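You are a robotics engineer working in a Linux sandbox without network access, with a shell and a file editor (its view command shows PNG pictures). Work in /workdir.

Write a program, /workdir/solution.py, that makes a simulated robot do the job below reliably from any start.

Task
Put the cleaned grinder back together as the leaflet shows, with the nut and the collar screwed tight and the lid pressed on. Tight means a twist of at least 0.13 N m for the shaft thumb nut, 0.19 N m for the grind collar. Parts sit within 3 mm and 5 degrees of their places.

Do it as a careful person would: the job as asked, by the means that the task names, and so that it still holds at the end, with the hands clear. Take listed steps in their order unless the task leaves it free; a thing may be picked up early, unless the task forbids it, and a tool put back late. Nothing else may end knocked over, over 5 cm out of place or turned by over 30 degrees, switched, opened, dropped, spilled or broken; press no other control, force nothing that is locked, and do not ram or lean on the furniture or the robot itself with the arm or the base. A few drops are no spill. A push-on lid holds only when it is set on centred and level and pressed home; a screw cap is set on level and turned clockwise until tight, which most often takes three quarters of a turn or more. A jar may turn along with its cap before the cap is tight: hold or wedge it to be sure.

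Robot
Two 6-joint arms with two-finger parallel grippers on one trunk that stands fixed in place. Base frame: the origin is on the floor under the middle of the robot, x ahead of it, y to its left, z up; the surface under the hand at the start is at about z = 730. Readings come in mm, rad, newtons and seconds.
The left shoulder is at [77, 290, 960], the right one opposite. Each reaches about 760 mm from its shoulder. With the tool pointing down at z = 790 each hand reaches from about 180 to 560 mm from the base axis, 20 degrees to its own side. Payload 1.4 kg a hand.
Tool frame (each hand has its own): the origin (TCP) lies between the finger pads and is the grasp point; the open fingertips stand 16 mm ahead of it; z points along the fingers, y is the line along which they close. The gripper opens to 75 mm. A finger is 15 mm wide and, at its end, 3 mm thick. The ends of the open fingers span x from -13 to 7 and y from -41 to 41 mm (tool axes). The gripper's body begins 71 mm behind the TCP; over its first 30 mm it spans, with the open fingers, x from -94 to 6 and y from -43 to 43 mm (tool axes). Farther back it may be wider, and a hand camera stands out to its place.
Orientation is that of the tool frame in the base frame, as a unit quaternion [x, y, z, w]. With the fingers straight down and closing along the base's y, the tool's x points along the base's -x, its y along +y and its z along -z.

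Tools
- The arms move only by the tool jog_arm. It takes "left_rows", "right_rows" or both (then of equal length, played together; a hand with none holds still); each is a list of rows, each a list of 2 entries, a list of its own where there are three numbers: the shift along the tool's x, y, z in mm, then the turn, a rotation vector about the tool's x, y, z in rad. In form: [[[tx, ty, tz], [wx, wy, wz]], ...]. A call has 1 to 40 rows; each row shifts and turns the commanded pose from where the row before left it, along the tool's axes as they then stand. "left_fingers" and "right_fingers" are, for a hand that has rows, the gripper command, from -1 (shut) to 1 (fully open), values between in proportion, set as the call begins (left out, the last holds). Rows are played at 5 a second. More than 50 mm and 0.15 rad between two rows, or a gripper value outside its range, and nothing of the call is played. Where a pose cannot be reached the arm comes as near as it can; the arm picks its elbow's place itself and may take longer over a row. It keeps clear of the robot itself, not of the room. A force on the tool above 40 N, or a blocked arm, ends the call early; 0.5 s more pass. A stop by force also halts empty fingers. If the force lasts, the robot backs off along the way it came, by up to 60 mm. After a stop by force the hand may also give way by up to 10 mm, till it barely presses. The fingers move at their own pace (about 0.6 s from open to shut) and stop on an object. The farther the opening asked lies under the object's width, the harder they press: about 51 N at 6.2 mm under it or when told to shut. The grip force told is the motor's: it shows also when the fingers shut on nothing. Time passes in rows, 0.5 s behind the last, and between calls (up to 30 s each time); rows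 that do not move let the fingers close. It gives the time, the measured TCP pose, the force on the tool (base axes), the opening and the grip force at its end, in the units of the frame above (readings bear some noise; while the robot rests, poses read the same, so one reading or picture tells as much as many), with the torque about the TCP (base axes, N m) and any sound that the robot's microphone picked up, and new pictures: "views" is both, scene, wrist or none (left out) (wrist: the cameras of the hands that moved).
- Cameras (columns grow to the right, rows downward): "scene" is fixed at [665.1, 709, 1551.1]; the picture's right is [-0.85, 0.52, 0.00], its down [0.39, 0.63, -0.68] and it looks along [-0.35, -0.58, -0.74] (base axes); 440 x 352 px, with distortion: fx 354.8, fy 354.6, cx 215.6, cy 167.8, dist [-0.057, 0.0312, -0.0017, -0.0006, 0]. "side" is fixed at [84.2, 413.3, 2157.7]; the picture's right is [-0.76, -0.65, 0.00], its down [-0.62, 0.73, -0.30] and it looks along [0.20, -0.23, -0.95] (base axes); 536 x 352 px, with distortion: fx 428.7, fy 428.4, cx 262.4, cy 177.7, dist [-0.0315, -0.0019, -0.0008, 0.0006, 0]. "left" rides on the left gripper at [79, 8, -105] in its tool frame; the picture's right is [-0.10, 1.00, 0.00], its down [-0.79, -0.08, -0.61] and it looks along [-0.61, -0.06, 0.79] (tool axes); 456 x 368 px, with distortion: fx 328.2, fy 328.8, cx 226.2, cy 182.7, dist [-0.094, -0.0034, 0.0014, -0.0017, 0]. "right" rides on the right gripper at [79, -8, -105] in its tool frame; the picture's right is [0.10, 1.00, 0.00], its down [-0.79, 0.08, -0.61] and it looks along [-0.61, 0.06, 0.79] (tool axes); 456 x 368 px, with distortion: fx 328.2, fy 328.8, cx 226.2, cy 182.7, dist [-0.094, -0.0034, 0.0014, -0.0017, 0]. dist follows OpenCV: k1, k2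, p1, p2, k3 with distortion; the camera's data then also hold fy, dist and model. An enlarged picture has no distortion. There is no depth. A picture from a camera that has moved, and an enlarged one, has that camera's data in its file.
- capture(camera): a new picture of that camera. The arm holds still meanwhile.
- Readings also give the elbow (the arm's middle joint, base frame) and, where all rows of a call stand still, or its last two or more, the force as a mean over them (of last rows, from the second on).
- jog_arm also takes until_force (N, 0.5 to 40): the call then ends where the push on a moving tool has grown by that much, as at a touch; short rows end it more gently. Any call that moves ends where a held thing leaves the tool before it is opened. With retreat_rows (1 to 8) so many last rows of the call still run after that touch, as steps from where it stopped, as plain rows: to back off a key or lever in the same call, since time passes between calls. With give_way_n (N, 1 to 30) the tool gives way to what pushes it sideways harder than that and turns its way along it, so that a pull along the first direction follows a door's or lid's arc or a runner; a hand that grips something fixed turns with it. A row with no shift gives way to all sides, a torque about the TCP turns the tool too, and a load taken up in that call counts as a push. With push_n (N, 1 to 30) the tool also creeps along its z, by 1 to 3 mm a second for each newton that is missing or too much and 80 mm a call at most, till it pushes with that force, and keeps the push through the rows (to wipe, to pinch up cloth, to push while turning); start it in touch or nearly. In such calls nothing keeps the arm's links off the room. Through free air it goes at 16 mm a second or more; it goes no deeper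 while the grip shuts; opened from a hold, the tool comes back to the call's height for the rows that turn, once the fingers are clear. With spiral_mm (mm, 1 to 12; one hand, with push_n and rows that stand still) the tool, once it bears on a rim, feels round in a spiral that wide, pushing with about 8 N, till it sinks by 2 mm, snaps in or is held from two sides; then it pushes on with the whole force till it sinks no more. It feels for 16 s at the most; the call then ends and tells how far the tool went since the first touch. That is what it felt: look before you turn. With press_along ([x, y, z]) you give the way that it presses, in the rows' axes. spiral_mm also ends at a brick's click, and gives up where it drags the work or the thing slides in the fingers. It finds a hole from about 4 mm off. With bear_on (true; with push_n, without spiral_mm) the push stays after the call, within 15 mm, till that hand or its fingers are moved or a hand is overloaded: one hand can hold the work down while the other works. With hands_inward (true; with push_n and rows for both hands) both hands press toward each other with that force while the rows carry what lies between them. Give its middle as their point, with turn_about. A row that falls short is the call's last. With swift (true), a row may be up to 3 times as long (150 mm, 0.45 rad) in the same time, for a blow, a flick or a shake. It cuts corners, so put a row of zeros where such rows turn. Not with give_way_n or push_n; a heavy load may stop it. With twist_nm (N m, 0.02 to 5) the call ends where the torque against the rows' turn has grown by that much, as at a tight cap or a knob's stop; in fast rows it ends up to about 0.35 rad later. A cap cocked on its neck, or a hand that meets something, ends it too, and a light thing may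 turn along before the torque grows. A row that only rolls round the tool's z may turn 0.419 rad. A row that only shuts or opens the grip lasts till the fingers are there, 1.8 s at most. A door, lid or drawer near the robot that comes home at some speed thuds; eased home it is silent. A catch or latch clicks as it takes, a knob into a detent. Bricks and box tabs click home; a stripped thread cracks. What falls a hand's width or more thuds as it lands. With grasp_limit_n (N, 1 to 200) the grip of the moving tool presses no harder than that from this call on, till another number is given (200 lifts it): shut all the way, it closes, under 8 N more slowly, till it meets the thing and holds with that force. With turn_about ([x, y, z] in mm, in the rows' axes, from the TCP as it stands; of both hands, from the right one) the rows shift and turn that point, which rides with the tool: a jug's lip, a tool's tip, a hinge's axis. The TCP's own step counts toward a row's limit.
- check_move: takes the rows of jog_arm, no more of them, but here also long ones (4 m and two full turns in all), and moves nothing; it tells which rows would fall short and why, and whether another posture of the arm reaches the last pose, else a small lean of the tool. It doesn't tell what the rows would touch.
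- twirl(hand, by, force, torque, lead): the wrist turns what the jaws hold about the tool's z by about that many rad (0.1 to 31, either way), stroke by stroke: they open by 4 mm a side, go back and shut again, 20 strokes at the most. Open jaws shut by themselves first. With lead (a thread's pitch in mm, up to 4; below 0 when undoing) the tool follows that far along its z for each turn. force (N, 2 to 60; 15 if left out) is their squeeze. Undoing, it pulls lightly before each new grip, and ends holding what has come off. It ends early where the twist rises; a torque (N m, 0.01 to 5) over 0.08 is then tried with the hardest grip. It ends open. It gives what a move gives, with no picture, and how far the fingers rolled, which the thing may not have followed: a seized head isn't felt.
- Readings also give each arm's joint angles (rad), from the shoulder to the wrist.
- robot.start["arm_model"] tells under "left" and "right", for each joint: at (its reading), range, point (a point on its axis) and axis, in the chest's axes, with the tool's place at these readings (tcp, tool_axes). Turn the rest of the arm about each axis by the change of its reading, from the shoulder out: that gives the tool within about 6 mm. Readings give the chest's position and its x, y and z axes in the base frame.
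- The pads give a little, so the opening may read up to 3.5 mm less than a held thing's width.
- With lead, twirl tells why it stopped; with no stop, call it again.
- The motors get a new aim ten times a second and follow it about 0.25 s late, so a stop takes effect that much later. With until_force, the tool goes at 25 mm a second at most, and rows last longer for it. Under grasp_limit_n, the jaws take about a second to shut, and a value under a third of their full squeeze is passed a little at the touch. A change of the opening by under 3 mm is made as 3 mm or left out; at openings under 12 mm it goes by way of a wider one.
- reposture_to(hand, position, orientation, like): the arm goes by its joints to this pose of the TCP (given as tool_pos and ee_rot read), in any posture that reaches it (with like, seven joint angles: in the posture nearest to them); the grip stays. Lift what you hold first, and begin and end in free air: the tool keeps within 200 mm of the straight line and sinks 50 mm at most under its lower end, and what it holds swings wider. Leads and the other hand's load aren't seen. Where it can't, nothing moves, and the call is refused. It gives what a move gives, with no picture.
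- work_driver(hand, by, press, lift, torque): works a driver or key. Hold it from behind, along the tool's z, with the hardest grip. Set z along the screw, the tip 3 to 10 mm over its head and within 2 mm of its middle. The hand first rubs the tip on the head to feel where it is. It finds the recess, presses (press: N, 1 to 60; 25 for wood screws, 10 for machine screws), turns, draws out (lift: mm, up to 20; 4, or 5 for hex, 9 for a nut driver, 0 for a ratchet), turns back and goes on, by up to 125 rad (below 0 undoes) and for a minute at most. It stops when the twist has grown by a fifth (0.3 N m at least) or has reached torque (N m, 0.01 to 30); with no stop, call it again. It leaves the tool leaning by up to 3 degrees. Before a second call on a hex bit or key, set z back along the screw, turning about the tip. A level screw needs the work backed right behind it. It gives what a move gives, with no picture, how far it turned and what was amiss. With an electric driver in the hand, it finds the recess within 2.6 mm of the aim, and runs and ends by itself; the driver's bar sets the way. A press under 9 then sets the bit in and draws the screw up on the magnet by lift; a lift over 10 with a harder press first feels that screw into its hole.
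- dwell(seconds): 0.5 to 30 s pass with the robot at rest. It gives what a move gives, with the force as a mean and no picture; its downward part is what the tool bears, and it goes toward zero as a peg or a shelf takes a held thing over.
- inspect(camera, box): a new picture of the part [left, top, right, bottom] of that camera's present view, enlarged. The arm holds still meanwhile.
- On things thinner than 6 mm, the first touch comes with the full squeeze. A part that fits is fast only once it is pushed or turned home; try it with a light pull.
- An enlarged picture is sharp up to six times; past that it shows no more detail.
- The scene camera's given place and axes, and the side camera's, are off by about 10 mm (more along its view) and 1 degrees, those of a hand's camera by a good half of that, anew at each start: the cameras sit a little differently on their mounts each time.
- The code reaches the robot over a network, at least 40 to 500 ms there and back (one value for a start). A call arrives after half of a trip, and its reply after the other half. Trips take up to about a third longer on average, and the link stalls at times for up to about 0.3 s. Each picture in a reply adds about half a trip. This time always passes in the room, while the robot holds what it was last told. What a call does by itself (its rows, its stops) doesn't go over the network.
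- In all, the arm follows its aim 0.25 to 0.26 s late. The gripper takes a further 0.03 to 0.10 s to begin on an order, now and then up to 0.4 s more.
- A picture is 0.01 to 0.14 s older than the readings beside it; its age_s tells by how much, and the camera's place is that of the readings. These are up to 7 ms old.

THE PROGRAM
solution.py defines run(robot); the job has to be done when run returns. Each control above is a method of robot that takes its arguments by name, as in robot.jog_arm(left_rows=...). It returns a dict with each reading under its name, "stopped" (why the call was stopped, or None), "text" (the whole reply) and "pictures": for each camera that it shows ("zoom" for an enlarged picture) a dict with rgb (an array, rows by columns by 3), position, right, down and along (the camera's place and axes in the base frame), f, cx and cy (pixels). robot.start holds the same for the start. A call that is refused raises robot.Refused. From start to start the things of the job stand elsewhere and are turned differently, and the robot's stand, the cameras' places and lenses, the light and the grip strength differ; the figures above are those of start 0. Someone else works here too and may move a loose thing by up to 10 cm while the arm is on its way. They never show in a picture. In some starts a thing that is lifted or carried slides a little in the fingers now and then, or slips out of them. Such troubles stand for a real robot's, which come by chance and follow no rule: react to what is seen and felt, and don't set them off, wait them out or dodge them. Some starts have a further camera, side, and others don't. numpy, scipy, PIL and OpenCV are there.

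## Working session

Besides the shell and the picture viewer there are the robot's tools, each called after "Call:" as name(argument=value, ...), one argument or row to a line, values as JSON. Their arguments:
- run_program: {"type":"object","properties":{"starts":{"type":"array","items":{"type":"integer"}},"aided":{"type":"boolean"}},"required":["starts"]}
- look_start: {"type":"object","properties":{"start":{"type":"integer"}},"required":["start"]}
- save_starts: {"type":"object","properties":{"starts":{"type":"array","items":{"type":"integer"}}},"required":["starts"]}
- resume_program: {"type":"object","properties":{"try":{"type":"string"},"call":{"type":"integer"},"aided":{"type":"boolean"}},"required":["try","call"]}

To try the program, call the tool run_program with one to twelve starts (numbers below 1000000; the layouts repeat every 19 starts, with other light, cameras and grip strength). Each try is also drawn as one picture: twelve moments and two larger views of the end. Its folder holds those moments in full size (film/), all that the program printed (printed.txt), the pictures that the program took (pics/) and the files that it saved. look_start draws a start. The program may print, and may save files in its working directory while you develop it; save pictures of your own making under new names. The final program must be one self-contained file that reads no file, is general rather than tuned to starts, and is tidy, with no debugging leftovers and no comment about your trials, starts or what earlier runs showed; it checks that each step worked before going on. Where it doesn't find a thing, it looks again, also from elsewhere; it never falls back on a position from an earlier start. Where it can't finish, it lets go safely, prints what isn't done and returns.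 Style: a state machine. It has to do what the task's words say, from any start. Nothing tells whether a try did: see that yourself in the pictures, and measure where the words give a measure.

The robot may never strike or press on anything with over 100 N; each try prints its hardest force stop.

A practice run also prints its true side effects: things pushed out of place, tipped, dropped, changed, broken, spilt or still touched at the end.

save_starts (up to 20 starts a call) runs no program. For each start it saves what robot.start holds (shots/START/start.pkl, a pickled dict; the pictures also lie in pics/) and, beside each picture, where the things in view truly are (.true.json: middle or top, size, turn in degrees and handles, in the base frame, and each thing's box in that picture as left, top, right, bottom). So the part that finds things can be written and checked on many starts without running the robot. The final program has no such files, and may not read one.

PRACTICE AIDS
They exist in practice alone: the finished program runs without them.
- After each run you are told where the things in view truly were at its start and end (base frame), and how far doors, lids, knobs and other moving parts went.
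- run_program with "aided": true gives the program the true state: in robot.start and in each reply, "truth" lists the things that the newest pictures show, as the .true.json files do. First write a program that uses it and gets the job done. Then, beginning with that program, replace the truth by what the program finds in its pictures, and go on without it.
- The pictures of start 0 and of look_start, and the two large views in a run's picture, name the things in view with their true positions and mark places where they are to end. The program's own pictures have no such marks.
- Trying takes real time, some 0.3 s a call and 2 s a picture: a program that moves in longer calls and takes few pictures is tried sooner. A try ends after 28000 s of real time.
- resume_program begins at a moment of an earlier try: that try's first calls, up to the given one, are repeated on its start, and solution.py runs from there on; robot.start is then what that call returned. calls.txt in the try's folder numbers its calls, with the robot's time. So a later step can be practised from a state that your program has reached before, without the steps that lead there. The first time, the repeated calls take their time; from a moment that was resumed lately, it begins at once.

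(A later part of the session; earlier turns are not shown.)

View /workdir/tmp/m_scene.png

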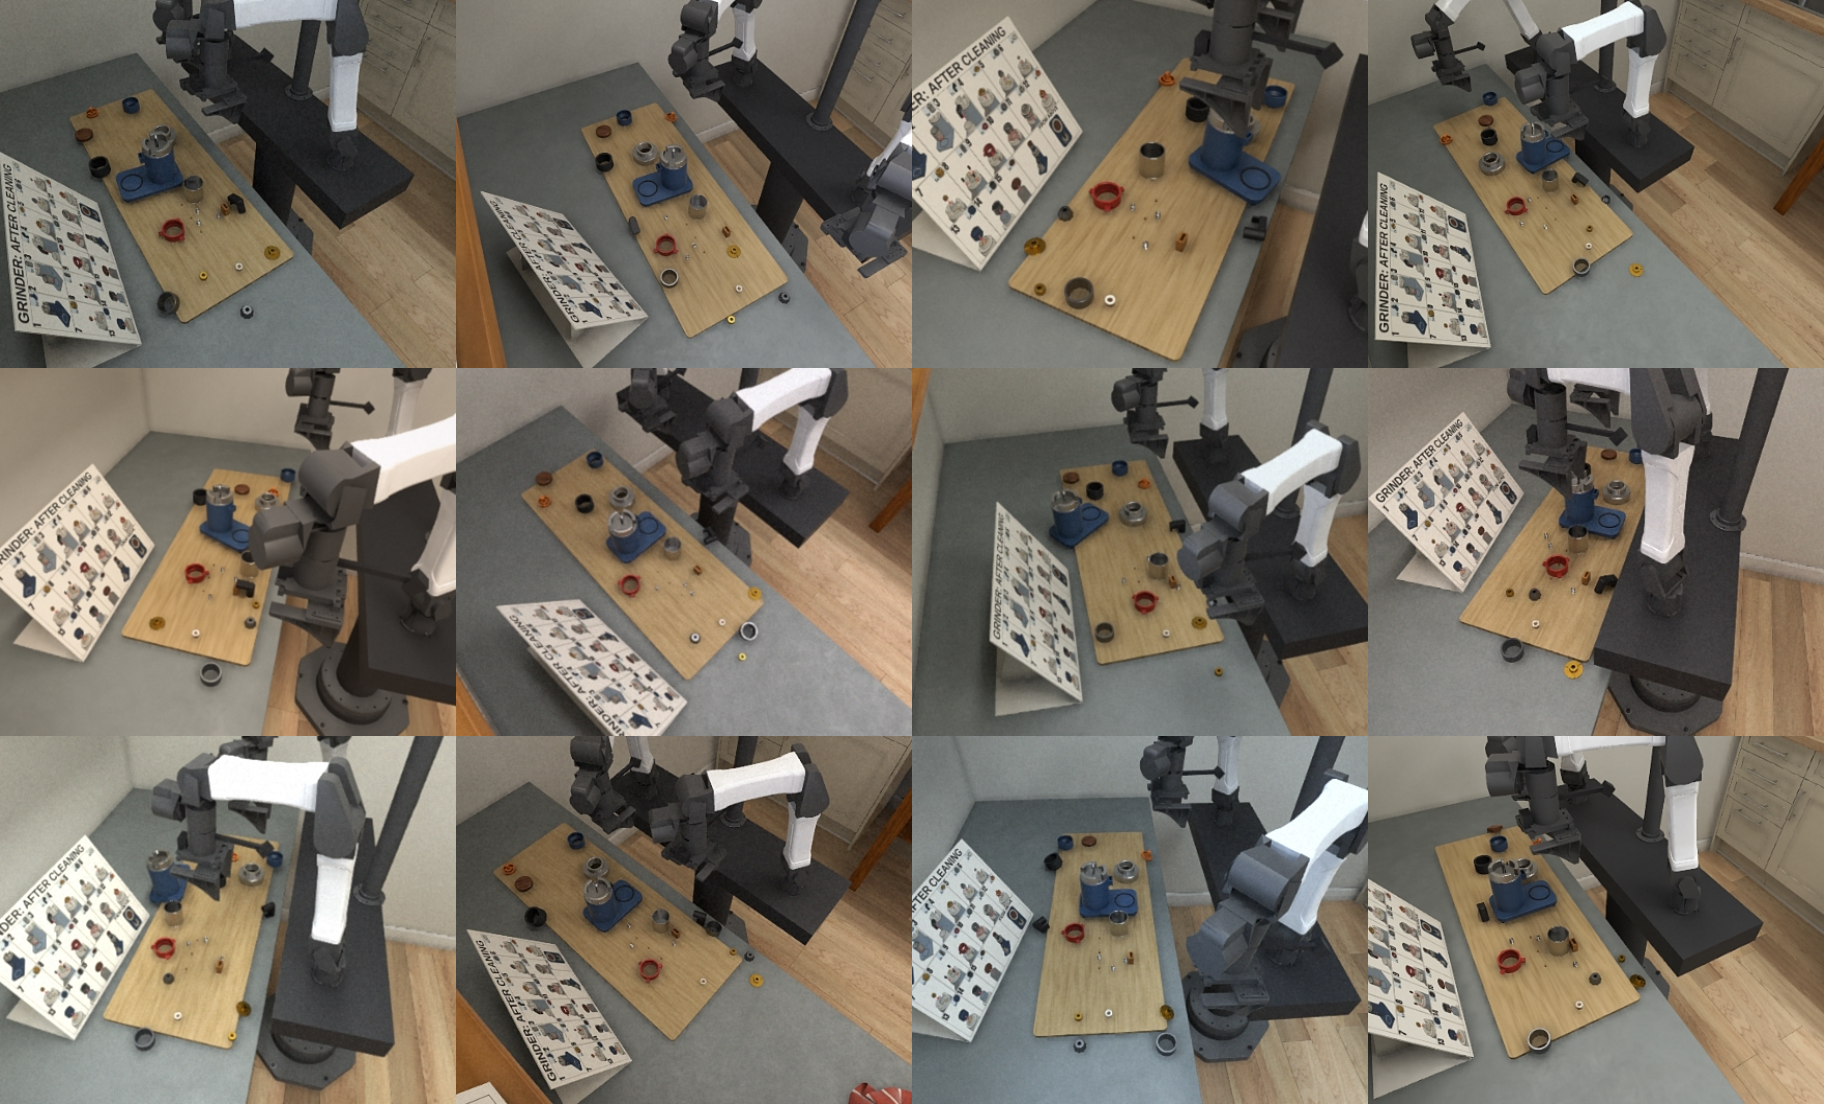

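```bash
cd /workdir && sed -n 103,330p truth_all.txt | cut -c1-100
```

```text
--- start 6
  blue grinder body    [536, -187, 822] [110, 180, 174] yaw -54 tilt 4 [729, 915] 
  blue hopper          [349, -457, 758] [57, 57, 36] yaw -18 tilt 0 [740, 776] 
  brass sweeper        [287, 251, 746] [39, 39, 12] yaw -81 tilt 0 [740, 752] 
  carrier spring       [358, 0, 747] [9, 9, 14] yaw 41 tilt 0 [740, 754] 
  carrier spring       [446, 70, 747] [9, 9, 14] yaw 45 tilt 0 [740, 754] 
  catch cup            [344, 59, 769] [53, 53, 58] yaw 174 tilt 0 [740, 798] 
  cone burr            [232, 196, 745] [30, 30, 17] yaw -6 tilt 30 [730, 760] 
  grind collar         [358, -198, 762] [87, 87, 45] yaw -76 tilt 0 [740, 785] 
  grinder chute        [236, -113, 750] [22, 50, 40] yaw -88 tilt 4 [728, 771] 
  orange bean guard    [282, -363, 755] [43, 43, 30] yaw -144 tilt 0 [740, 770] 
  red burr carrier     [410, 166, 752] [73, 67, 24] yaw -17 tilt 0 [740, 764] 
  ring burr            [529, 235, 751] [47, 47, 22] yaw 44 tilt 0 [740, 762] 
  rubber bellows       [458, -341, 759] [56, 56, 38] yaw 171 tilt 0 [740, 778] 
  shaft thumb nut      [286, 396, 736] [18, 18, 12] yaw -26 tilt 0 [730, 742] 
  walnut bellows lid   [525, -449, 749] [57, 57, 18] yaw -94 tilt 0 [740, 758] 
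  white spacer         [380, 270, 750] [16, 16, 4] yaw -90 tilt 0 [748, 752] 
--- start 7
  blue grinder body    [313, -20, 827] [110, 180, 174] yaw -91 tilt 0 [740, 914] 
  blue hopper          [266, -391, 758] [57, 57, 36] yaw 19 tilt 0 [740, 776] 
  brass sweeper        [211, 424, 736] [39, 39, 12] yaw 117 tilt 0 [730, 742] 
  carrier spring       [279, 237, 747] [9, 9, 14] yaw 149 tilt 0 [740, 754] 
  carrier spring       [391, 110, 747] [9, 9, 14] yaw 26 tilt 0 [740, 754] 
  carrier spring       [417, 77, 747] [9, 9, 14] yaw -23 tilt 0 [740, 754] 
  catch cup            [318, 86, 769] [53, 53, 58] yaw -47 tilt 0 [740, 798] 
  cone burr            [363, 276, 748] [30, 30, 17] yaw -31 tilt 0 [740, 757] 
  grind collar         [280, -165, 762] [87, 87, 45] yaw 176 tilt 0 [740, 785] 
  grinder chute        [207, 203, 757] [22, 50, 40] yaw 138 tilt 23 [729, 785] 
  orange bean guard    [182, -314, 755] [43, 43, 30] yaw -90 tilt 0 [740, 770] 
  red burr carrier     [349, 179, 752] [73, 67, 24] yaw -88 tilt 0 [740, 764] 
  ring burr            [348, 426, 741] [47, 47, 22] yaw -57 tilt 0 [730, 752] 
  rubber bellows       [420, -240, 759] [56, 56, 38] yaw -74 tilt 0 [740, 778] 
  shaft thumb nut      [422, 291, 746] [18, 18, 12] yaw -173 tilt 0 [740, 752] 
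  white spacer         [325, 355, 750] [16, 16, 4] yaw -91 tilt 0 [748, 752] 
--- start 8
  blue grinder body    [567, -31, 822] [110, 180, 174] yaw 8 tilt 7 [729, 915] 
  blue hopper          [241, -233, 758] [57, 57, 36] yaw -170 tilt 0 [740, 776] 
  brass sweeper        [231, 357, 743] [39, 39, 12] yaw -121 tilt 22 [727, 758] 
  carrier spring       [319, 229, 747] [9, 9, 14] yaw 142 tilt 0 [740, 754] 
  carrier spring       [380, 173, 747] [9, 9, 14] yaw -120 tilt 0 [740, 754] 
  carrier spring       [425, 198, 747] [9, 9, 14] yaw -99 tilt 0 [740, 754] 
  catch cup            [494, 117, 769] [53, 53, 58] yaw 87 tilt 0 [740, 798] 
  cone burr            [439, 322, 748] [30, 30, 17] yaw -63 tilt 0 [740, 757] 
  grind collar         [306, -134, 762] [87, 87, 45] yaw -12 tilt 0 [740, 785] 
  grinder chute        [226, 22, 755] [22, 50, 40] yaw 134 tilt 90 [730, 780] 
  orange bean guard    [393, -228, 755] [43, 43, 30] yaw 13 tilt 0 [740, 770] 
  red burr carrier     [487, 234, 752] [73, 67, 24] yaw -84 tilt 0 [740, 764] 
  ring burr            [438, 490, 741] [47, 47, 22] yaw -110 tilt 0 [730, 752] 
  rubber bellows       [409, -78, 759] [56, 56, 38] yaw -114 tilt 0 [740, 778] 
  shaft thumb nut      [244, 438, 746] [18, 18, 12] yaw -176 tilt 0 [740, 752] 
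  white spacer         [380, 420, 750] [16, 16, 4] yaw -90 tilt 0 [748, 752] 
--- start 9
  blue grinder body    [427, -105, 827] [110, 180, 174] yaw -90 tilt 0 [740, 914] 
  blue hopper          [331, -398, 758] [57, 57, 36] yaw -61 tilt 0 [740, 776] 
  brass sweeper        [317, 382, 736] [39, 39, 12] yaw -91 tilt 0 [730, 742] 
  carrier spring       [395, 128, 747] [9, 9, 14] yaw -54 tilt 0 [740, 754] 
  carrier spring       [486, 38, 747] [9, 9, 14] yaw 138 tilt 0 [740, 754] 
  catch cup            [373, 54, 769] [53, 53, 58] yaw 101 tilt 0 [740, 798] 
  cone burr            [270, 322, 738] [30, 30, 17] yaw 90 tilt 0 [730, 747] 
  grind collar         [365, -255, 762] [87, 87, 45] yaw -90 tilt 0 [740, 785] 
  grinder chute        [277, 129, 755] [22, 50, 40] yaw 22 tilt 90 [730, 780] 
  orange bean guard    [564, -485, 755] [43, 43, 30] yaw 152 tilt 0 [740, 770] 
  red burr carrier     [501, 134, 752] [73, 67, 24] yaw 65 tilt 0 [740, 764] 
  ring burr            [275, 185, 747] [47, 47, 22] yaw 178 tilt 16 [729, 765] 
  rubber bellows       [618, -252, 757] [56, 56, 38] yaw -179 tilt 23 [728, 786] 
  shaft thumb nut      [296, 278, 746] [18, 18, 12] yaw 81 tilt 0 [740, 752] 
  walnut bellows lid   [567, -392, 749] [57, 57, 18] yaw 155 tilt 0 [740, 758] 
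  white spacer         [430, 270, 750] [16, 16, 4] yaw -90 tilt 0 [748, 752] 
--- start 10
  blue grinder body    [477, -5, 827] [110, 180, 174] yaw -90 tilt 0 [740, 914] 
  blue hopper          [636, -331, 758] [57, 57, 36] yaw 169 tilt 0 [740, 776] 
  brass sweeper        [335, 370, 744] [39, 39, 12] yaw -123 tilt 26 [727, 761] 
  carrier spring       [432, 213, 747] [9, 9, 14] yaw -41 tilt 0 [740, 754] 
  carrier spring       [467, 237, 747] [9, 9, 14] yaw 180 tilt 0 [740, 754] 
  carrier spring       [505, 198, 747] [9, 9, 14] yaw 170 tilt 0 [740, 754] 
  catch cup            [447, 97, 769] [53, 53, 58] yaw 12 tilt 0 [740, 798] 
  cone burr            [548, 441, 738] [30, 30, 17] yaw 43 tilt 0 [730, 747] 
  grind collar         [415, -155, 762] [87, 87, 45] yaw -90 tilt 0 [740, 785] 
  grinder chute        [677, 65, 744] [22, 50, 40] yaw 138 tilt 90 [728, 760] 
  orange bean guard    [331, -258, 752] [43, 43, 30] yaw 163 tilt 25 [728, 777] 
  red burr carrier     [575, 115, 752] [73, 67, 24] yaw 21 tilt 0 [740, 764] 
  ring burr            [348, 451, 741] [47, 47, 22] yaw -147 tilt 0 [730, 752] 
  rubber bellows       [670, -220, 757] [56, 56, 38] yaw 101 tilt 21 [727, 786] 
  shaft thumb nut      [553, 374, 746] [18, 18, 12] yaw 9 tilt 0 [740, 752] 
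  white spacer         [480, 370, 750] [16, 16, 4] yaw -90 tilt 0 [748, 752] 
--- start 11
  blue grinder body    [377, -5, 827] [110, 180, 174] yaw -90 tilt 0 [740, 914] 
  blue hopper          [357, -307, 758] [57, 57, 36] yaw -165 tilt 0 [740, 776] 
  brass sweeper        [221, 369, 741] [39, 39, 12] yaw 139 tilt 15 [728, 754] 
  carrier spring       [339, 262, 747] [9, 9, 14] yaw -48 tilt 0 [740, 754] 
  carrier spring       [389, 141, 747] [9, 9, 14] yaw -172 tilt 0 [740, 754] 
  carrier spring       [455, 119, 747] [9, 9, 14] yaw 48 tilt 0 [740, 754] 
  catch cup            [352, 194, 769] [53, 53, 58] yaw -95 tilt 0 [740, 798] 
  cone burr            [314, 322, 748] [30, 30, 17] yaw -79 tilt 0 [740, 757] 
  grind collar         [328, -134, 762] [87, 87, 45] yaw -72 tilt 0 [740, 785] 
  grinder chute        [494, -8, 757] [22, 50, 40] yaw 177 tilt 23 [729, 785] 
  orange bean guard    [227, -267, 751] [43, 43, 30] yaw 127 tilt 20 [727, 776] 
  red burr carrier     [482, 179, 752] [73, 67, 24] yaw -169 tilt 0 [740, 764] 
  ring burr            [492, 410, 751] [47, 47, 22] yaw -111 tilt 0 [740, 762] 
  rubber bellows       [435, -216, 759] [56, 56, 38] yaw 87 tilt 0 [740, 778] 
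  shaft thumb nut      [222, 292, 736] [18, 18, 12] yaw -46 tilt 0 [730, 742] 
  white spacer         [380, 370, 750] [16, 16, 4] yaw -90 tilt 0 [748, 752] 
--- start 12
  blue grinder body    [282, -138, 827] [110, 180, 174] yaw 86 tilt 0 [740, 914] 
  blue hopper          [314, -540, 755] [57, 57, 36] yaw -31 tilt 23 [723, 787] 
  brass sweeper        [426, 234, 746] [39, 39, 12] yaw 159 tilt 0 [740, 752] 
  carrier spring       [294, 76, 747] [9, 9, 14] yaw 162 tilt 0 [740, 754] 
  carrier spring       [306, 38, 747] [9, 9, 14] yaw 119 tilt 0 [740, 754] 
  carrier spring       [408, -20, 747] [9, 9, 14] yaw -32 tilt 0 [740, 754] 
  catch cup            [332, 129, 769] [53, 53, 58] yaw 171 tilt 0 [740, 798] 
  cone burr            [337, 191, 748] [30, 30, 17] yaw -176 tilt 0 [740, 757] 
  grind collar         [272, -258, 762] [87, 87, 45] yaw -90 tilt 0 [740, 785] 
  grinder chute        [178, -26, 741] [22, 50, 40] yaw -30 tilt 90 [730, 752] 
  orange bean guard    [186, -364, 752] [43, 43, 30] yaw 139 tilt 21 [727, 777] 
  red burr carrier     [452, 78, 752] [73, 67, 24] yaw -54 tilt 0 [740, 764] 
  ring burr            [381, 323, 748] [47, 47, 22] yaw 98 tilt 19 [729, 767] 
  rubber bellows       [486, -256, 759] [56, 56, 38] yaw 64 tilt 0 [740, 778] 
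  shaft thumb nut      [200, 197, 746] [18, 18, 12] yaw 97 tilt 0 [740, 752] 
  white spacer         [336, 267, 750] [16, 16, 4] yaw -90 tilt 0 [748, 752] 
--- start 13
  blue grinder body    [433, 23, 827] [110, 180, 174] yaw 87 tilt 0 [740, 914] 
  blue hopper          [283, -291, 758] [57, 57, 36] yaw 169 tilt 0 [740, 776] 
  brass sweeper        [193, 393, 746] [39, 39, 12] yaw 53 tilt 0 [740, 752] 
  carrier spring       [348, 254, 747] [9, 9, 14] yaw -2 tilt 0 [740, 754] 
  carrier spring       [358, 209, 747] [9, 9, 14] yaw -15 tilt 0 [740, 754] 
  carrier spring       [395, 222, 747] [9, 9, 14] yaw 169 tilt 0 [740, 754] 
  catch cup            [276, 141, 769] [53, 53, 58] yaw 115 tilt 0 [740, 798] 
  cone burr            [347, 430, 743] [30, 30, 17] yaw -149 tilt 21 [728, 759] 
  grind collar         [292, -177, 762] [87, 87, 45] yaw -71 tilt 0 [740, 785] 
  grinder chute        [208, 222, 757] [22, 50, 40] yaw 9 tilt 23 [729, 785] 
  orange bean guard    [408, -419, 755] [43, 43, 30] yaw 64 tilt 0 [740, 770] 
  red burr carrier     [451, 140, 752] [73, 67, 24] yaw -1 tilt 0 [740, 764] 
  ring burr            [518, 302, 749] [47, 47, 22] yaw -85 tilt 22 [729, 768] 
  rubber bellows       [504, -103, 759] [56, 56, 38] yaw -167 tilt 0 [740, 778] 
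  shaft thumb nut      [444, 333, 746] [18, 18, 12] yaw 73 tilt 0 [740, 752] 
  white spacer         [330, 370, 750] [16, 16, 4] yaw -90 tilt 0 [748, 752] 
--- start 14
  blue grinder body    [321, 93, 827] [110, 180, 174] yaw -110 tilt 0 [740, 914] 
  blue hopper          [268, -306, 758] [57, 57, 36] yaw 19 tilt 0 [740, 776] 
  brass sweeper        [373, 574, 736] [39, 39, 12] yaw -82 tilt 0 [730, 742] 
  carrier spring       [365, 222, 747] [9, 9, 14] yaw -23 tilt 0 [740, 754] 
  carrier spring       [372, 356, 747] [9, 9, 14] yaw 131 tilt 0 [740, 754] 
  carrier spring       [463, 154, 747] [9, 9, 14] yaw -176 tilt 0 [740, 754] 
  catch cup            [300, 225, 769] [53, 53, 58] yaw -90 tilt 0 [740, 798] 
  cone burr            [566, 379, 746] [30, 30, 17] yaw -89 tilt 38 [730, 762] 
  grind collar         [315, -55, 762] [87, 87, 45] yaw -90 tilt 0 [740, 785] 
  grinder chute        [243, 271, 757] [22, 50, 40] yaw 176 tilt 23 [729, 785] 
  orange bean guard    [268, -219, 755] [43, 43, 30] yaw -137 tilt 0 [740, 770] 
  red burr carrier     [505, 250, 752] [73, 67, 24] yaw -104 tilt 0 [740, 764] 
  ring burr            [454, 391, 751] [47, 47, 22] yaw 36 tilt 0 [740, 762] 
  rubber bellows       [417, -61, 759] [56, 56, 38] yaw 146 tilt 0 [740, 778] 
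  shaft thumb nut      [441, 501, 746] [18, 18, 12] yaw -114 tilt 0 [740, 752] 
  white spacer         [380, 470, 750] [16, 16, 4] yaw -90 tilt 0 [748, 752] 
--- start 15
  blue grinder body    [434, 98, 827] [110, 180, 174] yaw -89 tilt 0 [740, 914] 
  blue hopper          [320, -244, 758] [57, 57, 36] yaw 104 tilt 0 [740, 776] 
  brass sweeper        [285, 439, 744] [39, 39, 12] yaw -174 tilt 28 [729, 759] 
  carrier spring       [479, 190, 747] [9, 9, 14] yaw -32 tilt 0 [740, 754] 
  carrier spring       [481, 215, 747] [9, 9, 14] yaw -180 tilt 0 [740, 754] 
  carrier spring       [496, 268, 747] [9, 9, 14] yaw 79 tilt 0 [740, 754] 
  catch cup            [359, 355, 769] [53, 53, 58] yaw -44 tilt 0 [740, 798] 
  cone burr            [275, 355, 738] [30, 30, 17] yaw 60 tilt 0 [730, 747] 
  grind collar         [410, -90, 762] [87, 87, 45] yaw -3 tilt 0 [740, 785] 
  grinder chute        [299, 52, 750] [22, 50, 40] yaw -84 tilt 4 [728, 771] 
  orange bean guard    [516, -300, 755] [43, 43, 30] yaw -75 tilt 0 [740, 770] 
  red burr carrier     [390, 227, 752] [73, 67, 24] yaw -24 tilt 0 [740, 764] 
  ring burr            [497, 431, 751] [47, 47, 22] yaw 117 tilt 0 [740, 762] 
  rubber bellows       [571, -100, 759] [56, 56, 38] yaw 13 tilt 0 [740, 778] 
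  shaft thumb nut      [347, 499, 746] [18, 18, 12] yaw 65 tilt 0 [740, 752] 
  white spacer         [429, 473, 750] [16, 16, 4] yaw -89 tilt 0 [748, 752] 
--- start 16
  blue grinder body    [448, -36, 827] [110, 180, 174] yaw 7 tilt 0 [740, 914] 
  blue hopper          [353, -312, 758] [57, 57, 36] yaw 12 tilt 0 [740, 776] 
  brass sweeper        [396, 350, 746] [39, 39, 12] yaw 139 tilt 0 [740, 752] 
  carrier spring       [470, 246, 747] [9, 9, 14] yaw 86 tilt 0 [740, 754] 
  catch cup            [431, 167, 769] [53, 53, 58] yaw 116 tilt 0 [740, 798] 
  cone burr            [496, 340, 748] [30, 30, 17] yaw -108 tilt 0 [740, 757] 
  grind collar         [676, -52, 760] [87, 87, 45] yaw 84 tilt 11 [729, 791] 
  grinder chute        [691, 231, 741] [22, 50, 40] yaw 160 tilt 90 [730, 752] 
  grinder parts board  [501, 23, 749] [840, 320, 38] yaw -89 tilt 0 [730, 768] 
  orange bean guard    [484, -263, 755] [43, 43, 30] yaw 146 tilt 0 [740, 770] 
  red burr carrier     [528, 221, 752] [73, 67, 24] yaw 88 tilt 0 [740, 764] 
  ring burr            [612, 416, 751] [47, 47, 22] yaw 28 tilt 0 [740, 762] 
  rubber bellows       [576, -85, 759] [56, 56, 38] yaw -160 tilt 0 [740, 778] 
  shaft thumb nut      [362, 512, 736] [18, 18, 12] yaw 33 tilt 0 [730, 742] 
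  walnut bellows lid   [636, -301, 749] [57, 57, 18] yaw -153 tilt 0 [740, 758] 
  white spacer         [475, 398, 750] [16, 16, 4] yaw -89 tilt 0 [748, 752] 
--- start 17
  blue grinder body    [488, -37, 827] [110, 180, 174] yaw -122 tilt 8 [728, 926] 
  blue hopper          [416, -393, 758] [57, 57, 36] yaw -117 tilt 0 [740, 776] 
  brass sweeper        [241, 283, 746] [39, 39, 12] yaw 46 tilt 0 [740, 752] 
  carrier spring       [331, 203, 747] [9, 9, 14] yaw -156 tilt 0 [740, 754] 
  carrier spring       [449, 69, 747] [9, 9, 14] yaw 99 tilt 0 [740, 754] 
  carrier spring       [478, 98, 747] [9, 9, 14] yaw 102 tilt 0 [740, 754] 
  catch cup            [322, 85, 769] [53, 53, 58] yaw 72 tilt 0 [740, 798] 
  cone burr            [273, 431, 744] [30, 30, 17] yaw 136 tilt 22 [728, 760] 
  grind collar         [309, -152, 762] [87, 87, 45] yaw -90 tilt 0 [740, 785] 
  grinder chute        [218, 66, 755] [22, 50, 40] yaw 37 tilt 90 [730, 780] 
  orange bean guard    [322, -285, 755] [43, 43, 30] yaw 116 tilt 0 [740, 770] 
  red burr carrier     [492, 170, 752] [73, 67, 24] yaw -90 tilt 0 [740, 764] 
  ring burr            [512, 259, 751] [47, 47, 22] yaw 165 tilt 0 [740, 762] 
  rubber bellows       [417, -227, 759] [56, 56, 38] yaw -111 tilt 0 [740, 778] 
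  shaft thumb nut      [429, 342, 746] [18, 18, 12] yaw -120 tilt 0 [740, 752] 
  white spacer         [370, 374, 750] [16, 16, 4] yaw -90 tilt 0 [748, 752] 
--- start 18
  blue grinder body    [377, -5, 827] [110, 180, 174] yaw -90 tilt 0 [740, 914] 
  blue hopper          [226, -281, 754] [57, 57, 36] yaw 116 tilt 20 [724, 784] 
  brass sweeper        [366, 495, 736] [39, 39, 12] yaw -62 tilt 0 [730, 742] 
  carrier spring       [387, 260, 747] [9, 9, 14] yaw -58 tilt 0 [740, 754] 
  carrier spring       [414, 128, 747] [9, 9, 14] yaw -78 tilt 0 [740, 754] 
  carrier spring       [485, 99, 747] [9, 9, 14] yaw 159 tilt 0 [740, 754] 
  catch cup            [314, 145, 769] [53, 53, 58] yaw 92 tilt 0 [740, 798] 
  cone burr            [228, 294, 744] [30, 30, 17] yaw 107 tilt 24 [729, 759] 
  grind collar         [315, -155, 762] [87, 87, 45] yaw -90 tilt 0 [740, 785] 
  grinder chute        [295, 231, 757] [22, 50, 40] yaw -6 tilt 23 [729, 785] 
  orange bean guard    [247, -428, 751] [43, 43, 30] yaw -97 tilt 20 [727, 775] 
  red burr carrier     [486, 198, 752] [73, 67, 24] yaw 162 tilt 0 [740, 764] 
  ring burr            [439, 425, 748] [47, 47, 22] yaw 91 tilt 20 [730, 766] 
  rubber bellows       [516, -181, 759] [56, 56, 38] yaw -25 tilt 0 [740, 778] 
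  shaft thumb nut      [293, 509, 736] [18, 18, 12] yaw 131 tilt 0 [730, 742] 
  white spacer         [380, 370, 750] [16, 16, 4] yaw -90 tilt 0 [748, 752] 
```

```bash
cd /workdir && cat > solution.py <<'EOF'
import numpy as np, cv2, pickle
def run(robot):
    print(dir(robot))
    import inspect
    p=robot.start['pictures']
    r=robot.inspect(camera='scene',box=[0,15,170,265])
    print(r.keys(), r['text'])
    z=r['pictures']['zoom']
    print({k:(v if k!='rgb' else v.shape) for k,v in z.items()})
    for i,b in enumerate([[0,10,90,100],[60,40,170,140],[0,80,90,170],[50,100,170,200],[0,160,110,265]]):
        r=robot.inspect(camera='scene',box=b)
        z=r['pictures']['zoom']
        print({k:(v if k!='rgb' else v.shape) for k,v in z.items()})
    print(robot.start.get('truth'))
EOF
```

```text
(no output)
```

Call:
run_program(
  starts=[2],
  aided=true,
)

```text
start 2: the program ran to its end; ended at 2 s after 6 calls; force stops 0; side effects: none; picture: runs/002_start2/film.png
truly, at the start (base frame, mm): blue grinder body middle [336.0, -18.0, 822.0], turned -105.0 degrees; catch cup middle [499.0, 49.0, 769.0], turned -75.0 degrees; grinder chute middle [257.0, 111.0, 741.0], turned -151.0 degrees; brass sweeper middle [609.0, 326.0, 746.0], turned 51.0 degrees; cone burr middle [598.0, 236.0, 748.0], turned -168.0 degrees; white spacer middle [430.0, 370.0, 750.0], turned -90.0 degrees; carrier spring middle [426.0, 240.0, 747.0], turned 47.0 degrees; carrier spring middle [488.0, 166.0, 747.0], turned -54.0 degrees; carrier spring middle [435.0, 164.0, 747.0], turned -15.0 degrees; red burr carrier middle [550.0, 165.0, 752.0], turned -90.0 degrees; ring burr middle [482.0, 381.0, 751.0], turned 176.0 degrees; orange bean guard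 middle [603.0, -283.0, 755.0], turned -24.0 degrees; blue hopper middle [324.0, -309.0, 758.0], turned -168.0 degrees; rubber bellows middle [479.0, -175.0, 759.0], turned 61.0 degrees; shaft thumb nut middle [547.0, 401.0, 746.0], turned -128.0 degrees; grind collar middle [365.0, -155.0, 762.0], turned -90.0 degrees
truly, at the end (base frame, mm): blue grinder body middle [336.0, -18.0, 822.0], turned -105.0 degrees; catch cup middle [499.0, 49.0, 769.0], turned -75.0 degrees; grinder chute middle [257.0, 111.0, 741.0], turned -151.0 degrees; brass sweeper middle [609.0, 326.0, 746.0], turned 51.0 degrees; cone burr middle [598.0, 236.0, 748.0], turned -168.0 degrees; white spacer middle [430.0, 370.0, 750.0], turned -90.0 degrees; carrier spring middle [426.0, 240.0, 747.0], turned 47.0 degrees; carrier spring middle [488.0, 166.0, 747.0], turned -54.0 degrees; carrier spring middle [435.0, 164.0, 747.0], turned -15.0 degrees; red burr carrier middle [550.0, 165.0, 752.0], turned -90.0 degrees; ring burr middle [482.0, 381.0, 751.0], turned 176.0 degrees; orange bean guard middle [603.0, -283.0, 755.0], turned -24.0 degrees; blue hopper middle [324.0, -309.0, 758.0], turned -168.0 degrees; rubber bellows middle [479.0, -175.0, 759.0], turned 61.0 degrees; shaft thumb nut middle [547.0, 401.0, 746.0], turned -128.0 degrees; grind collar middle [365.0, -155.0, 762.0], turned -90.0 degrees
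ight': array([-0.9046, -0.4262,  0.    ]), 'down': array([-0.2979,  0.6323, -0.7151]), 'along': array([ 0.3048, -0.6469, -0.699 ]), 'f': 1521.5, 'cx': 753.6, 'cy': 25.5, 'age_s': 0.052, 'rgb': (351, 440, 3)}
[{'name': 'blue grinder body', 'centre': [336.0, -18.0, 822.0], 'size': [110.0, 180.0, 174.0], 'yaw': -105.0, 'tilt': 4, 'foot_top_z': [729.0, 915.0]}, {'name': 'catch cup', 'centre': [499.0, 49.0, 769.0], 'size': [53.0, 53.0, 58.0], 'yaw': -75.0, 'tilt': 0, 'foot_top_z': [740.0, 798.0]}, {'name': 'grinder chute', 'centre': [257.0, 111.0, 741.0], 'size': [22.0, 50.0, 40.0], 'yaw': -151.0, 'tilt': 90, 'foot_top_z': [730.0, 752.0]}, {'name': 'brass sweeper', 'centre': [609.0, 326.0, 746.0], 'size': [39.0, 39.0, 12.0], 'yaw': 51.0, 'tilt': 0, 'foot_top_z': [740.0, 752.0]}, {'name': 'cone burr', 'centre': [598.0, 236.0, 748.0], 'size': [30.0, 30.0, 17.0], 'yaw': -168.0, 'tilt': 0, 'foot_top_z': [740.0, 757.0]}, {'name': 'white spacer', 'centre': [430.0, 370.0, 750.0], 'size': [16.0, 16.0, 4.0], 'yaw': -90.0, 'tilt': 0, 'foot_top_z': [748.0, 752.0]}, {'name': 'carrier spring', 'centre': [426.0, 240.0, 747.0], 'size': [9.0, 9.0, 14.0], 'yaw': 47.0, 'tilt': 0, 'foot_top_z': [740.0, 754.0]}, {'name': 'carrier spring', 'centre': [488.0, 166.0, 747.0], 'size': [9.0, 9.0, 14.0], 'yaw': -54.0, 'tilt': 0, 'foot_top_z': [740.0, 754.0]}, {'name': 'carrier spring', 'centre': [435.0, 164.0, 747.0], 'size': [9.0, 9.0, 14.0], 'yaw': -15.0, 'tilt': 0, 'foot_top_z': [740.0, 754.0]}, {'name': 'red burr carrier', 'centre': [550.0, 165.0, 752.0], 'size': [73.0, 67.0, 24.0], 'yaw': -90.0, 'tilt': 0, 'foot_top_z': [740.0, 764.0]}, {'name': 'ring burr', 'centre': [482.0, 381.0, 751.0], 'size': [47.0, 47.0, 22.0], 'yaw': 176.0, 'tilt': 0, 'foot_top_z': [740.0, 762.0]}, {'name': 'orange bean guard',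 'centre': [603.0, -283.0, 755.0], 'size': [43.0, 43.0, 30.0], 'yaw': -24.0, 'tilt': 0, 'foot_top_z': [740.0, 770.0]}, {'name': 'blue hopper', 'centre': [324.0, -309.0, 758.0], 'size': [57.0, 57.0, 36.0], 'yaw': -168.0, 'tilt': 0, 'foot_top_z': [740.0, 776.0]}, {'name': 'rubber bellows', 'centre': [479.0, -175.0, 759.0], 'size': [56.0, 56.0, 38.0], 'yaw': 61.0, 'tilt': 0, 'foot_top_z': [740.0, 778.0]}, {'name': 'shaft thumb nut', 'centre': [547.0, 401.0, 746.0], 'size': [18.0, 18.0, 12.0], 'yaw': -128.0, 'tilt': 0, 'foot_top_z': [740.0, 752.0]}, {'name': 'grind collar', 'centre': [365.0, -155.0, 762.0], 'size': [87.0, 87.0, 45.0], 'yaw': -90.0, 'tilt': 0, 'foot_top_z': [740.0, 785.0]}]
```

```bash
cd /workdir && ls -R runs | head -50; cut -c1-600 runs/002_start2/printed.txt | head -50; cat runs/002_start2/calls.txt; python3 -c "
import cv2,glob,numpy as np
fs=sorted(glob.glob('runs/002_start2/pics/*zoom*.png'))
ims=[cv2.imread(f) for f in fs]
print([i.shape for i in ims])
C=np.zeros((2*440,3*440,3),np.uint8)
for k,i in enumerate(ims): C[(k//3)*440:(k//3)*440+i.shape[0],(k%3)*440:(k%3)*440+i.shape[1]]=i
cv2.imwrite('tmp/a.png',C)"
```

```text
runs:
002_start2

runs/002_start2:
calls.txt
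film
film.png
pics
printed.txt
solution.py

runs/002_start2/film:
00_0s.png
01_0s.png
02_0s.png
03_0s.png
04_0s.png
05_0s.png
06_2s.png
07_2s.png
08_2s.png
09_2s.png
10_2s.png
11_2s.png

runs/002_start2/pics:
000_left.json
000_left.png
000_right.json
000_right.png
000_scene.json
000_scene.png
000_side.json
000_side.png
001_zoom.json
001_zoom.png
002_zoom.json
002_zoom.png
003_zoom.json
003_zoom.png
004_zoom.json
004_zoom.png
005_zoom.json
005_zoom.png
006_zoom.json
006_zoom.png
['Refused', '__class__', '__copy__', '__deepcopy__', '__delattr__', '__dict__', '__dir__', '__doc__', '__eq__', '__firstlineno__', '__format__', '__ge__', '__getattr__', '__getattribute__', '__getstate__', '__gt__', '__hash__', '__init__', '__init_subclass__', '__le__', '__lt__', '__module__', '__ne__', '__new__', '__reduce__', '__reduce_ex__', '__repr__', '__setattr__', '__sizeof__', '__static_attributes__', '__str__', '__subclasshook__', '__weakref__', '_answer', '_n', 'start']
dict_keys(['stopped', 'text', '1.38 times; it has an f, cx and cy of its own', 'truth', 'pictures']) 1.38 times; it has an f, cx and cy of its own
{'position': array([ 202.8,  749.7, 1443.9]), 'right': array([-0.9046, -0.4262,  0.    ]), 'down': array([-0.2979,  0.6323, -0.7151]), 'along': array([ 0.3048, -0.6469, -0.699 ]), 'f': 639.4, 'cx': 329.8, 'cy': 214.0, 'age_s': 0.046, 'rgb': (351, 440, 3)}
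{'position': array([ 202.8,  749.7, 1443.9]), 'right': array([-0.9046, -0.4262,  0.    ]), 'down': array([-0.2979,  0.6323, -0.7151]), 'along': array([ 0.3048, -0.6469, -0.699 ]), 'f': 1764.9, 'cx': 877.8, 'cy': 610.3, 'age_s': 0.045, 'rgb': (351, 440, 3)}
{'position': array([ 202.8,  749.7, 1443.9]), 'right': array([-0.9046, -0.4262,  0.    ]), 'down': array([-0.2979,  0.6323, -0.7151]), 'along': array([ 0.3048, -0.6469, -0.699 ]), 'f': 1606.2, 'cx': 571.7, 'cy': 447.3, 'age_s': 0.033, 'rgb': (351, 440, 3)}
{'position': array([ 202.8,  749.7, 1443.9]), 'right': array([-0.9046, -0.4262,  0.    ]), 'down': array([-0.2979,  0.6323, -0.7151]), 'along': array([ 0.3048, -0.6469, -0.699 ]), 'f': 1779.9, 'cx': 882.1, 'cy': 341.3, 'age_s': 0.031, 'rgb': (351, 440, 3)}
{'position': array([ 202.8,  749.7, 1443.9]), 'right': array([-0.9046, -0.4262,  0.    ]), 'down': array([-0.2979,  0.6323, -0.7151]), 'along': array([ 0.3048, -0.6469, -0.699 ]), 'f': 1608.9, 'cx': 589.4, 'cy': 237.2, 'age_s': 0.053, 'rgb': (351, 440, 3)}
{'position': array([ 202.8,  749.7, 1443.9]), 'right': array([-0.9046, -0.4262,  0.    ]), 'down': array([-0.2979,  0.6323, -0.7151]), 'along': array([ 0.3048, -0.6469, -0.699 ]), 'f': 1521.5, 'cx': 753.6, 'cy': 25.5, 'age_s': 0.052, 'rgb': (351, 440, 3)}
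[{'name': 'blue grinder body', 'centre': [336.0, -18.0, 822.0], 'size': [110.0, 180.0, 174.0], 'yaw': -105.0, 'tilt': 4, 'foot_top_z': [729.0, 915.0]}, {'name': 'catch cup', 'centre': [499.0, 49.0, 769.0], 'size': [53.0, 53.0, 58.0], 'yaw': -75.0, 'tilt': 0, 'foot_top_z': [740.0, 798.0]}, {'name': 'grinder chute', 'centre': [257.0, 111.0, 741.0], 'size': [22.0, 50.0, 40.0], 'yaw': -151.0, 'tilt': 90, 'foot_top_z': [730.0, 752.0]}, {'name': 'brass sweeper', 'centre': [609.0, 326.0, 746.0], 'size': [39.0, 39.0, 12.0], 'yaw': 51.0, 'tilt': 0, 'foot_top_z': [740.0, 752.0]}, {'name': 'cone burr', '
1 0.2 s inspect
2 0.6 s inspect
3 1.0 s inspect
4 1.4 s inspect
5 1.8 s inspect
6 2.1 s inspect
[(351, 440, 3), (351, 440, 3), (351, 440, 3), (351, 440, 3), (351, 440, 3), (351, 440, 3)]
```

View /workdir/runs/002_start2/film.png

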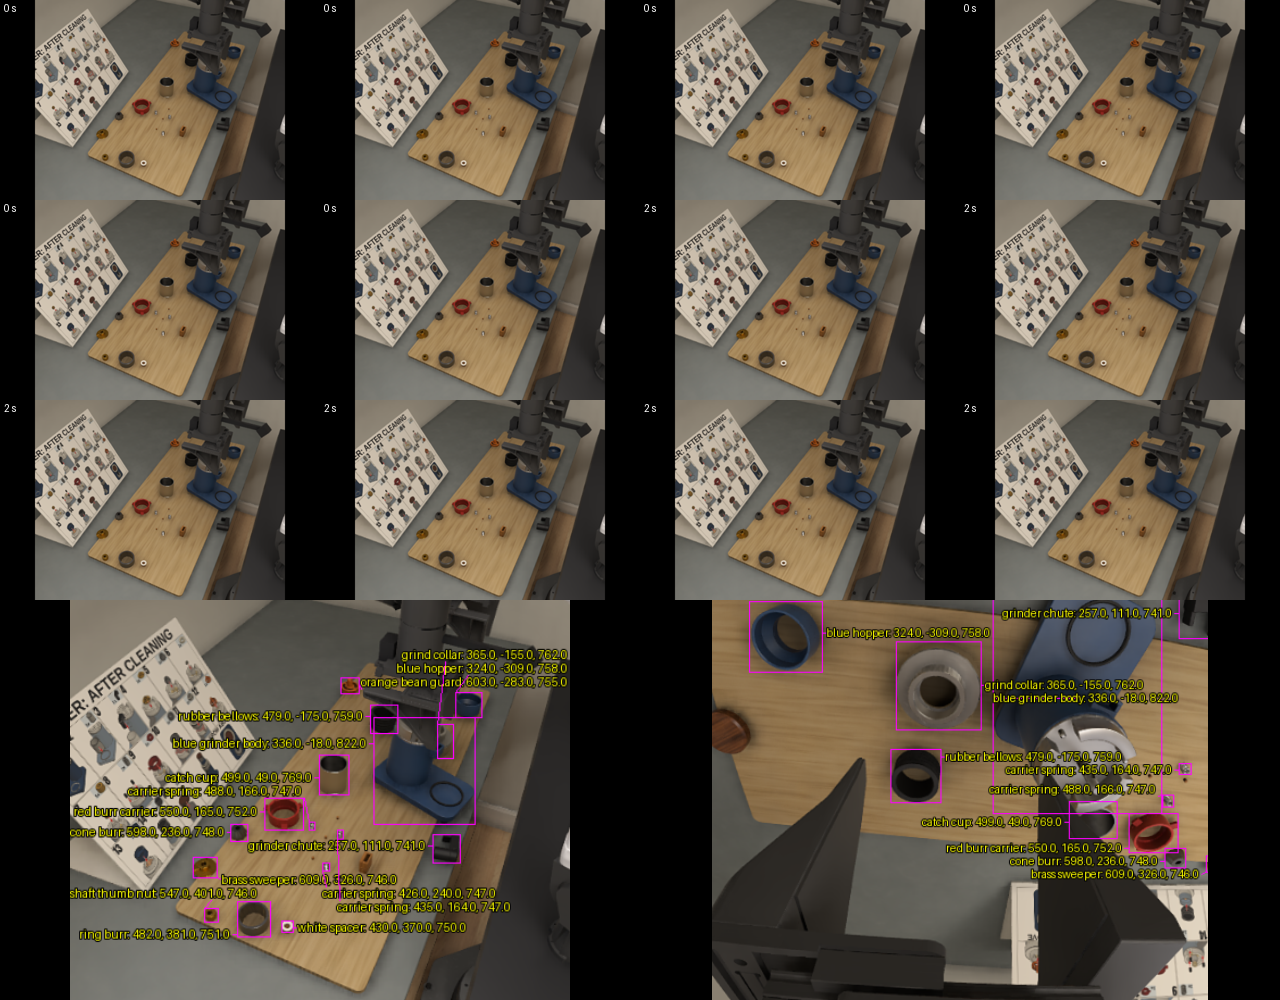

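View /workdir/tmp/a.png

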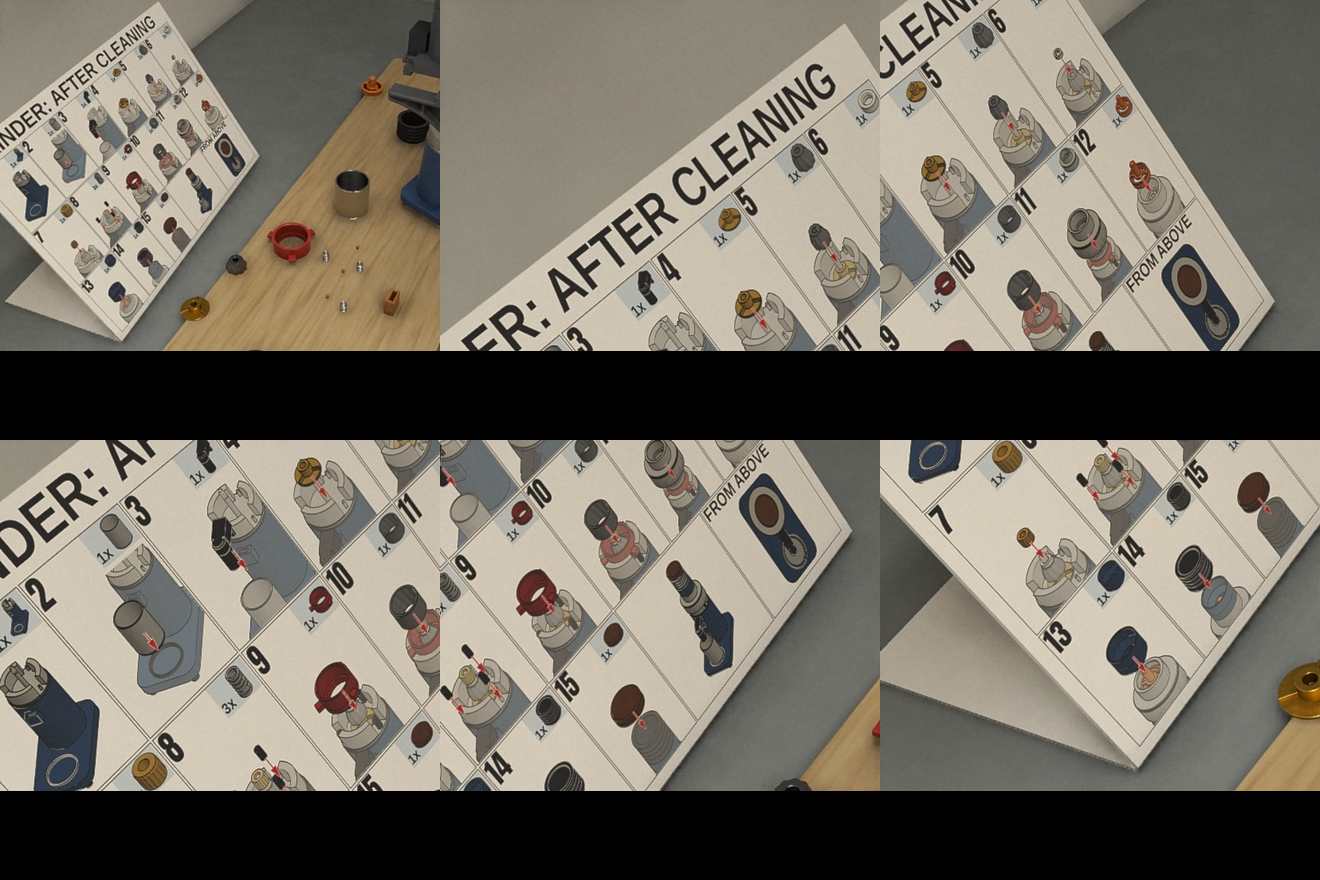

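```bash
cd /workdir && mkdir -p dev && cat > dev/base0.py <<'EOF'
import numpy as np, cv2, pickle, os, time
from scipy.spatial.transform import Rotation as Rot
np.set_printoptions(precision=2,suppress=True,linewidth=200)
def rv(v): return Rot.from_rotvec(v).as_matrix()
def lg(R): return Rot.from_matrix(R).as_rotvec()
DOWN=np.diag([-1.,1,-1])
def Rdown(yaw=0,pitch=0): # pitch>0: fingers lean away (toward heading)
    return rv([0,0,np.radians(yaw)])@rv([0,-np.radians(pitch),0])@DOWN
class A:
    def __init__(s,robot,side):
        s.r=robot; s.side=side; s.read(robot.start); s.cp=s.p.copy(); s.cR=s.R.copy(); s.log=[]
    def read(s,o):
        s.o=o; s.p=np.array(o[s.side+'_tool_pos']); s.R=Rot.from_quat(o[s.side+'_ee_rot']).as_matrix(); s.q=np.array(o[s.side+'_joint angles'])
    def rows(s,p,R,step=40,rstep=0.13):
        p=np.array(p,float); w=lg(s.cR.T@R)
        n=int(max(1,np.ceil(np.linalg.norm(p-s.cp)/step),np.ceil(np.linalg.norm(w)/rstep)))
        out=[]; Rc=s.cR
        for i in range(n):
            out.append([(Rc.T@(p-s.cp)/n).tolist(),(w/n).tolist()]); Rc=Rc@rv(w/n)
        return out
    def go(s,p,R=None,step=40,still=2,fingers=None,**k):
        R=s.cR if R is None else R
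        rows=s.rows(p,R,step)+[[[0,0,0],[0,0,0]]]*still
        kw={s.side+'_rows':rows}
        if fingers is not None: kw[s.side+'_fingers']=fingers
        t=time.time(); o=s.r.jog_arm(**kw,**k); s.read(o); s.cp=np.array(p,float); s.cR=R
        print(s.side,'go',s.cp,'err',s.p-s.cp,'rot',np.degrees(lg(s.R@R.T)),'F',o[s.side+'_contact_force'],'stop',o['stopped'],'t',o['time'],'rt %.1f'%(time.time()-t))
        return o
    def shot(s,box=None,tag=''):
        t=time.time()
        o=s.r.capture(camera=s.side) if box is None else s.r.inspect(camera=s.side,box=[int(b) for b in box])
        P=list(o['pictures'].values())[0]
        s.log.append(dict(pic=P,q=s.q.copy(),p=s.p.copy(),R=s.R.copy(),side=s.side,truth=o.get('truth'),tag=tag,box=box,gap=s.o[s.side+'_finger_gap']))
        return P
def proj(P,X):
    d=np.array(X,float)-P['position']; return np.array([P['cx']+P['f']*(d@P['right'])/(d@P['along']),P['cy']+P['f']*(d@P['down'])/(d@P['along'])])
EOF
cat dev/base0.py > solution.py; cat >> solution.py <<'EOF'
def run(robot):
    print(os.getcwd(), os.path.exists('/workdir/dev'))
    L=A(robot,'left')
    o=L.go([350,200,1000],Rdown(0,0)); print(o['text'])
    o=L.go([350,200,1000],Rdown(0,0))
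    o=L.go([350,200,1000],Rdown(0,0))
    o=L.go([450,160,960],Rdown(0,25),views='wrist'); print(o['text'])
    o=L.go([520,160,920],Rdown(0,30),views='both')
    o=robot.check_move(left_rows=[[[0,0,300],[0,0,0]]]); print(o)
    o=robot.capture(camera='left'); print(o['text'])
    o=robot.dwell(seconds=1); print(o['text'])
    pickle.dump(L.log,open('log.pkl','wb'))
EOF
```

```text
(no output)
```

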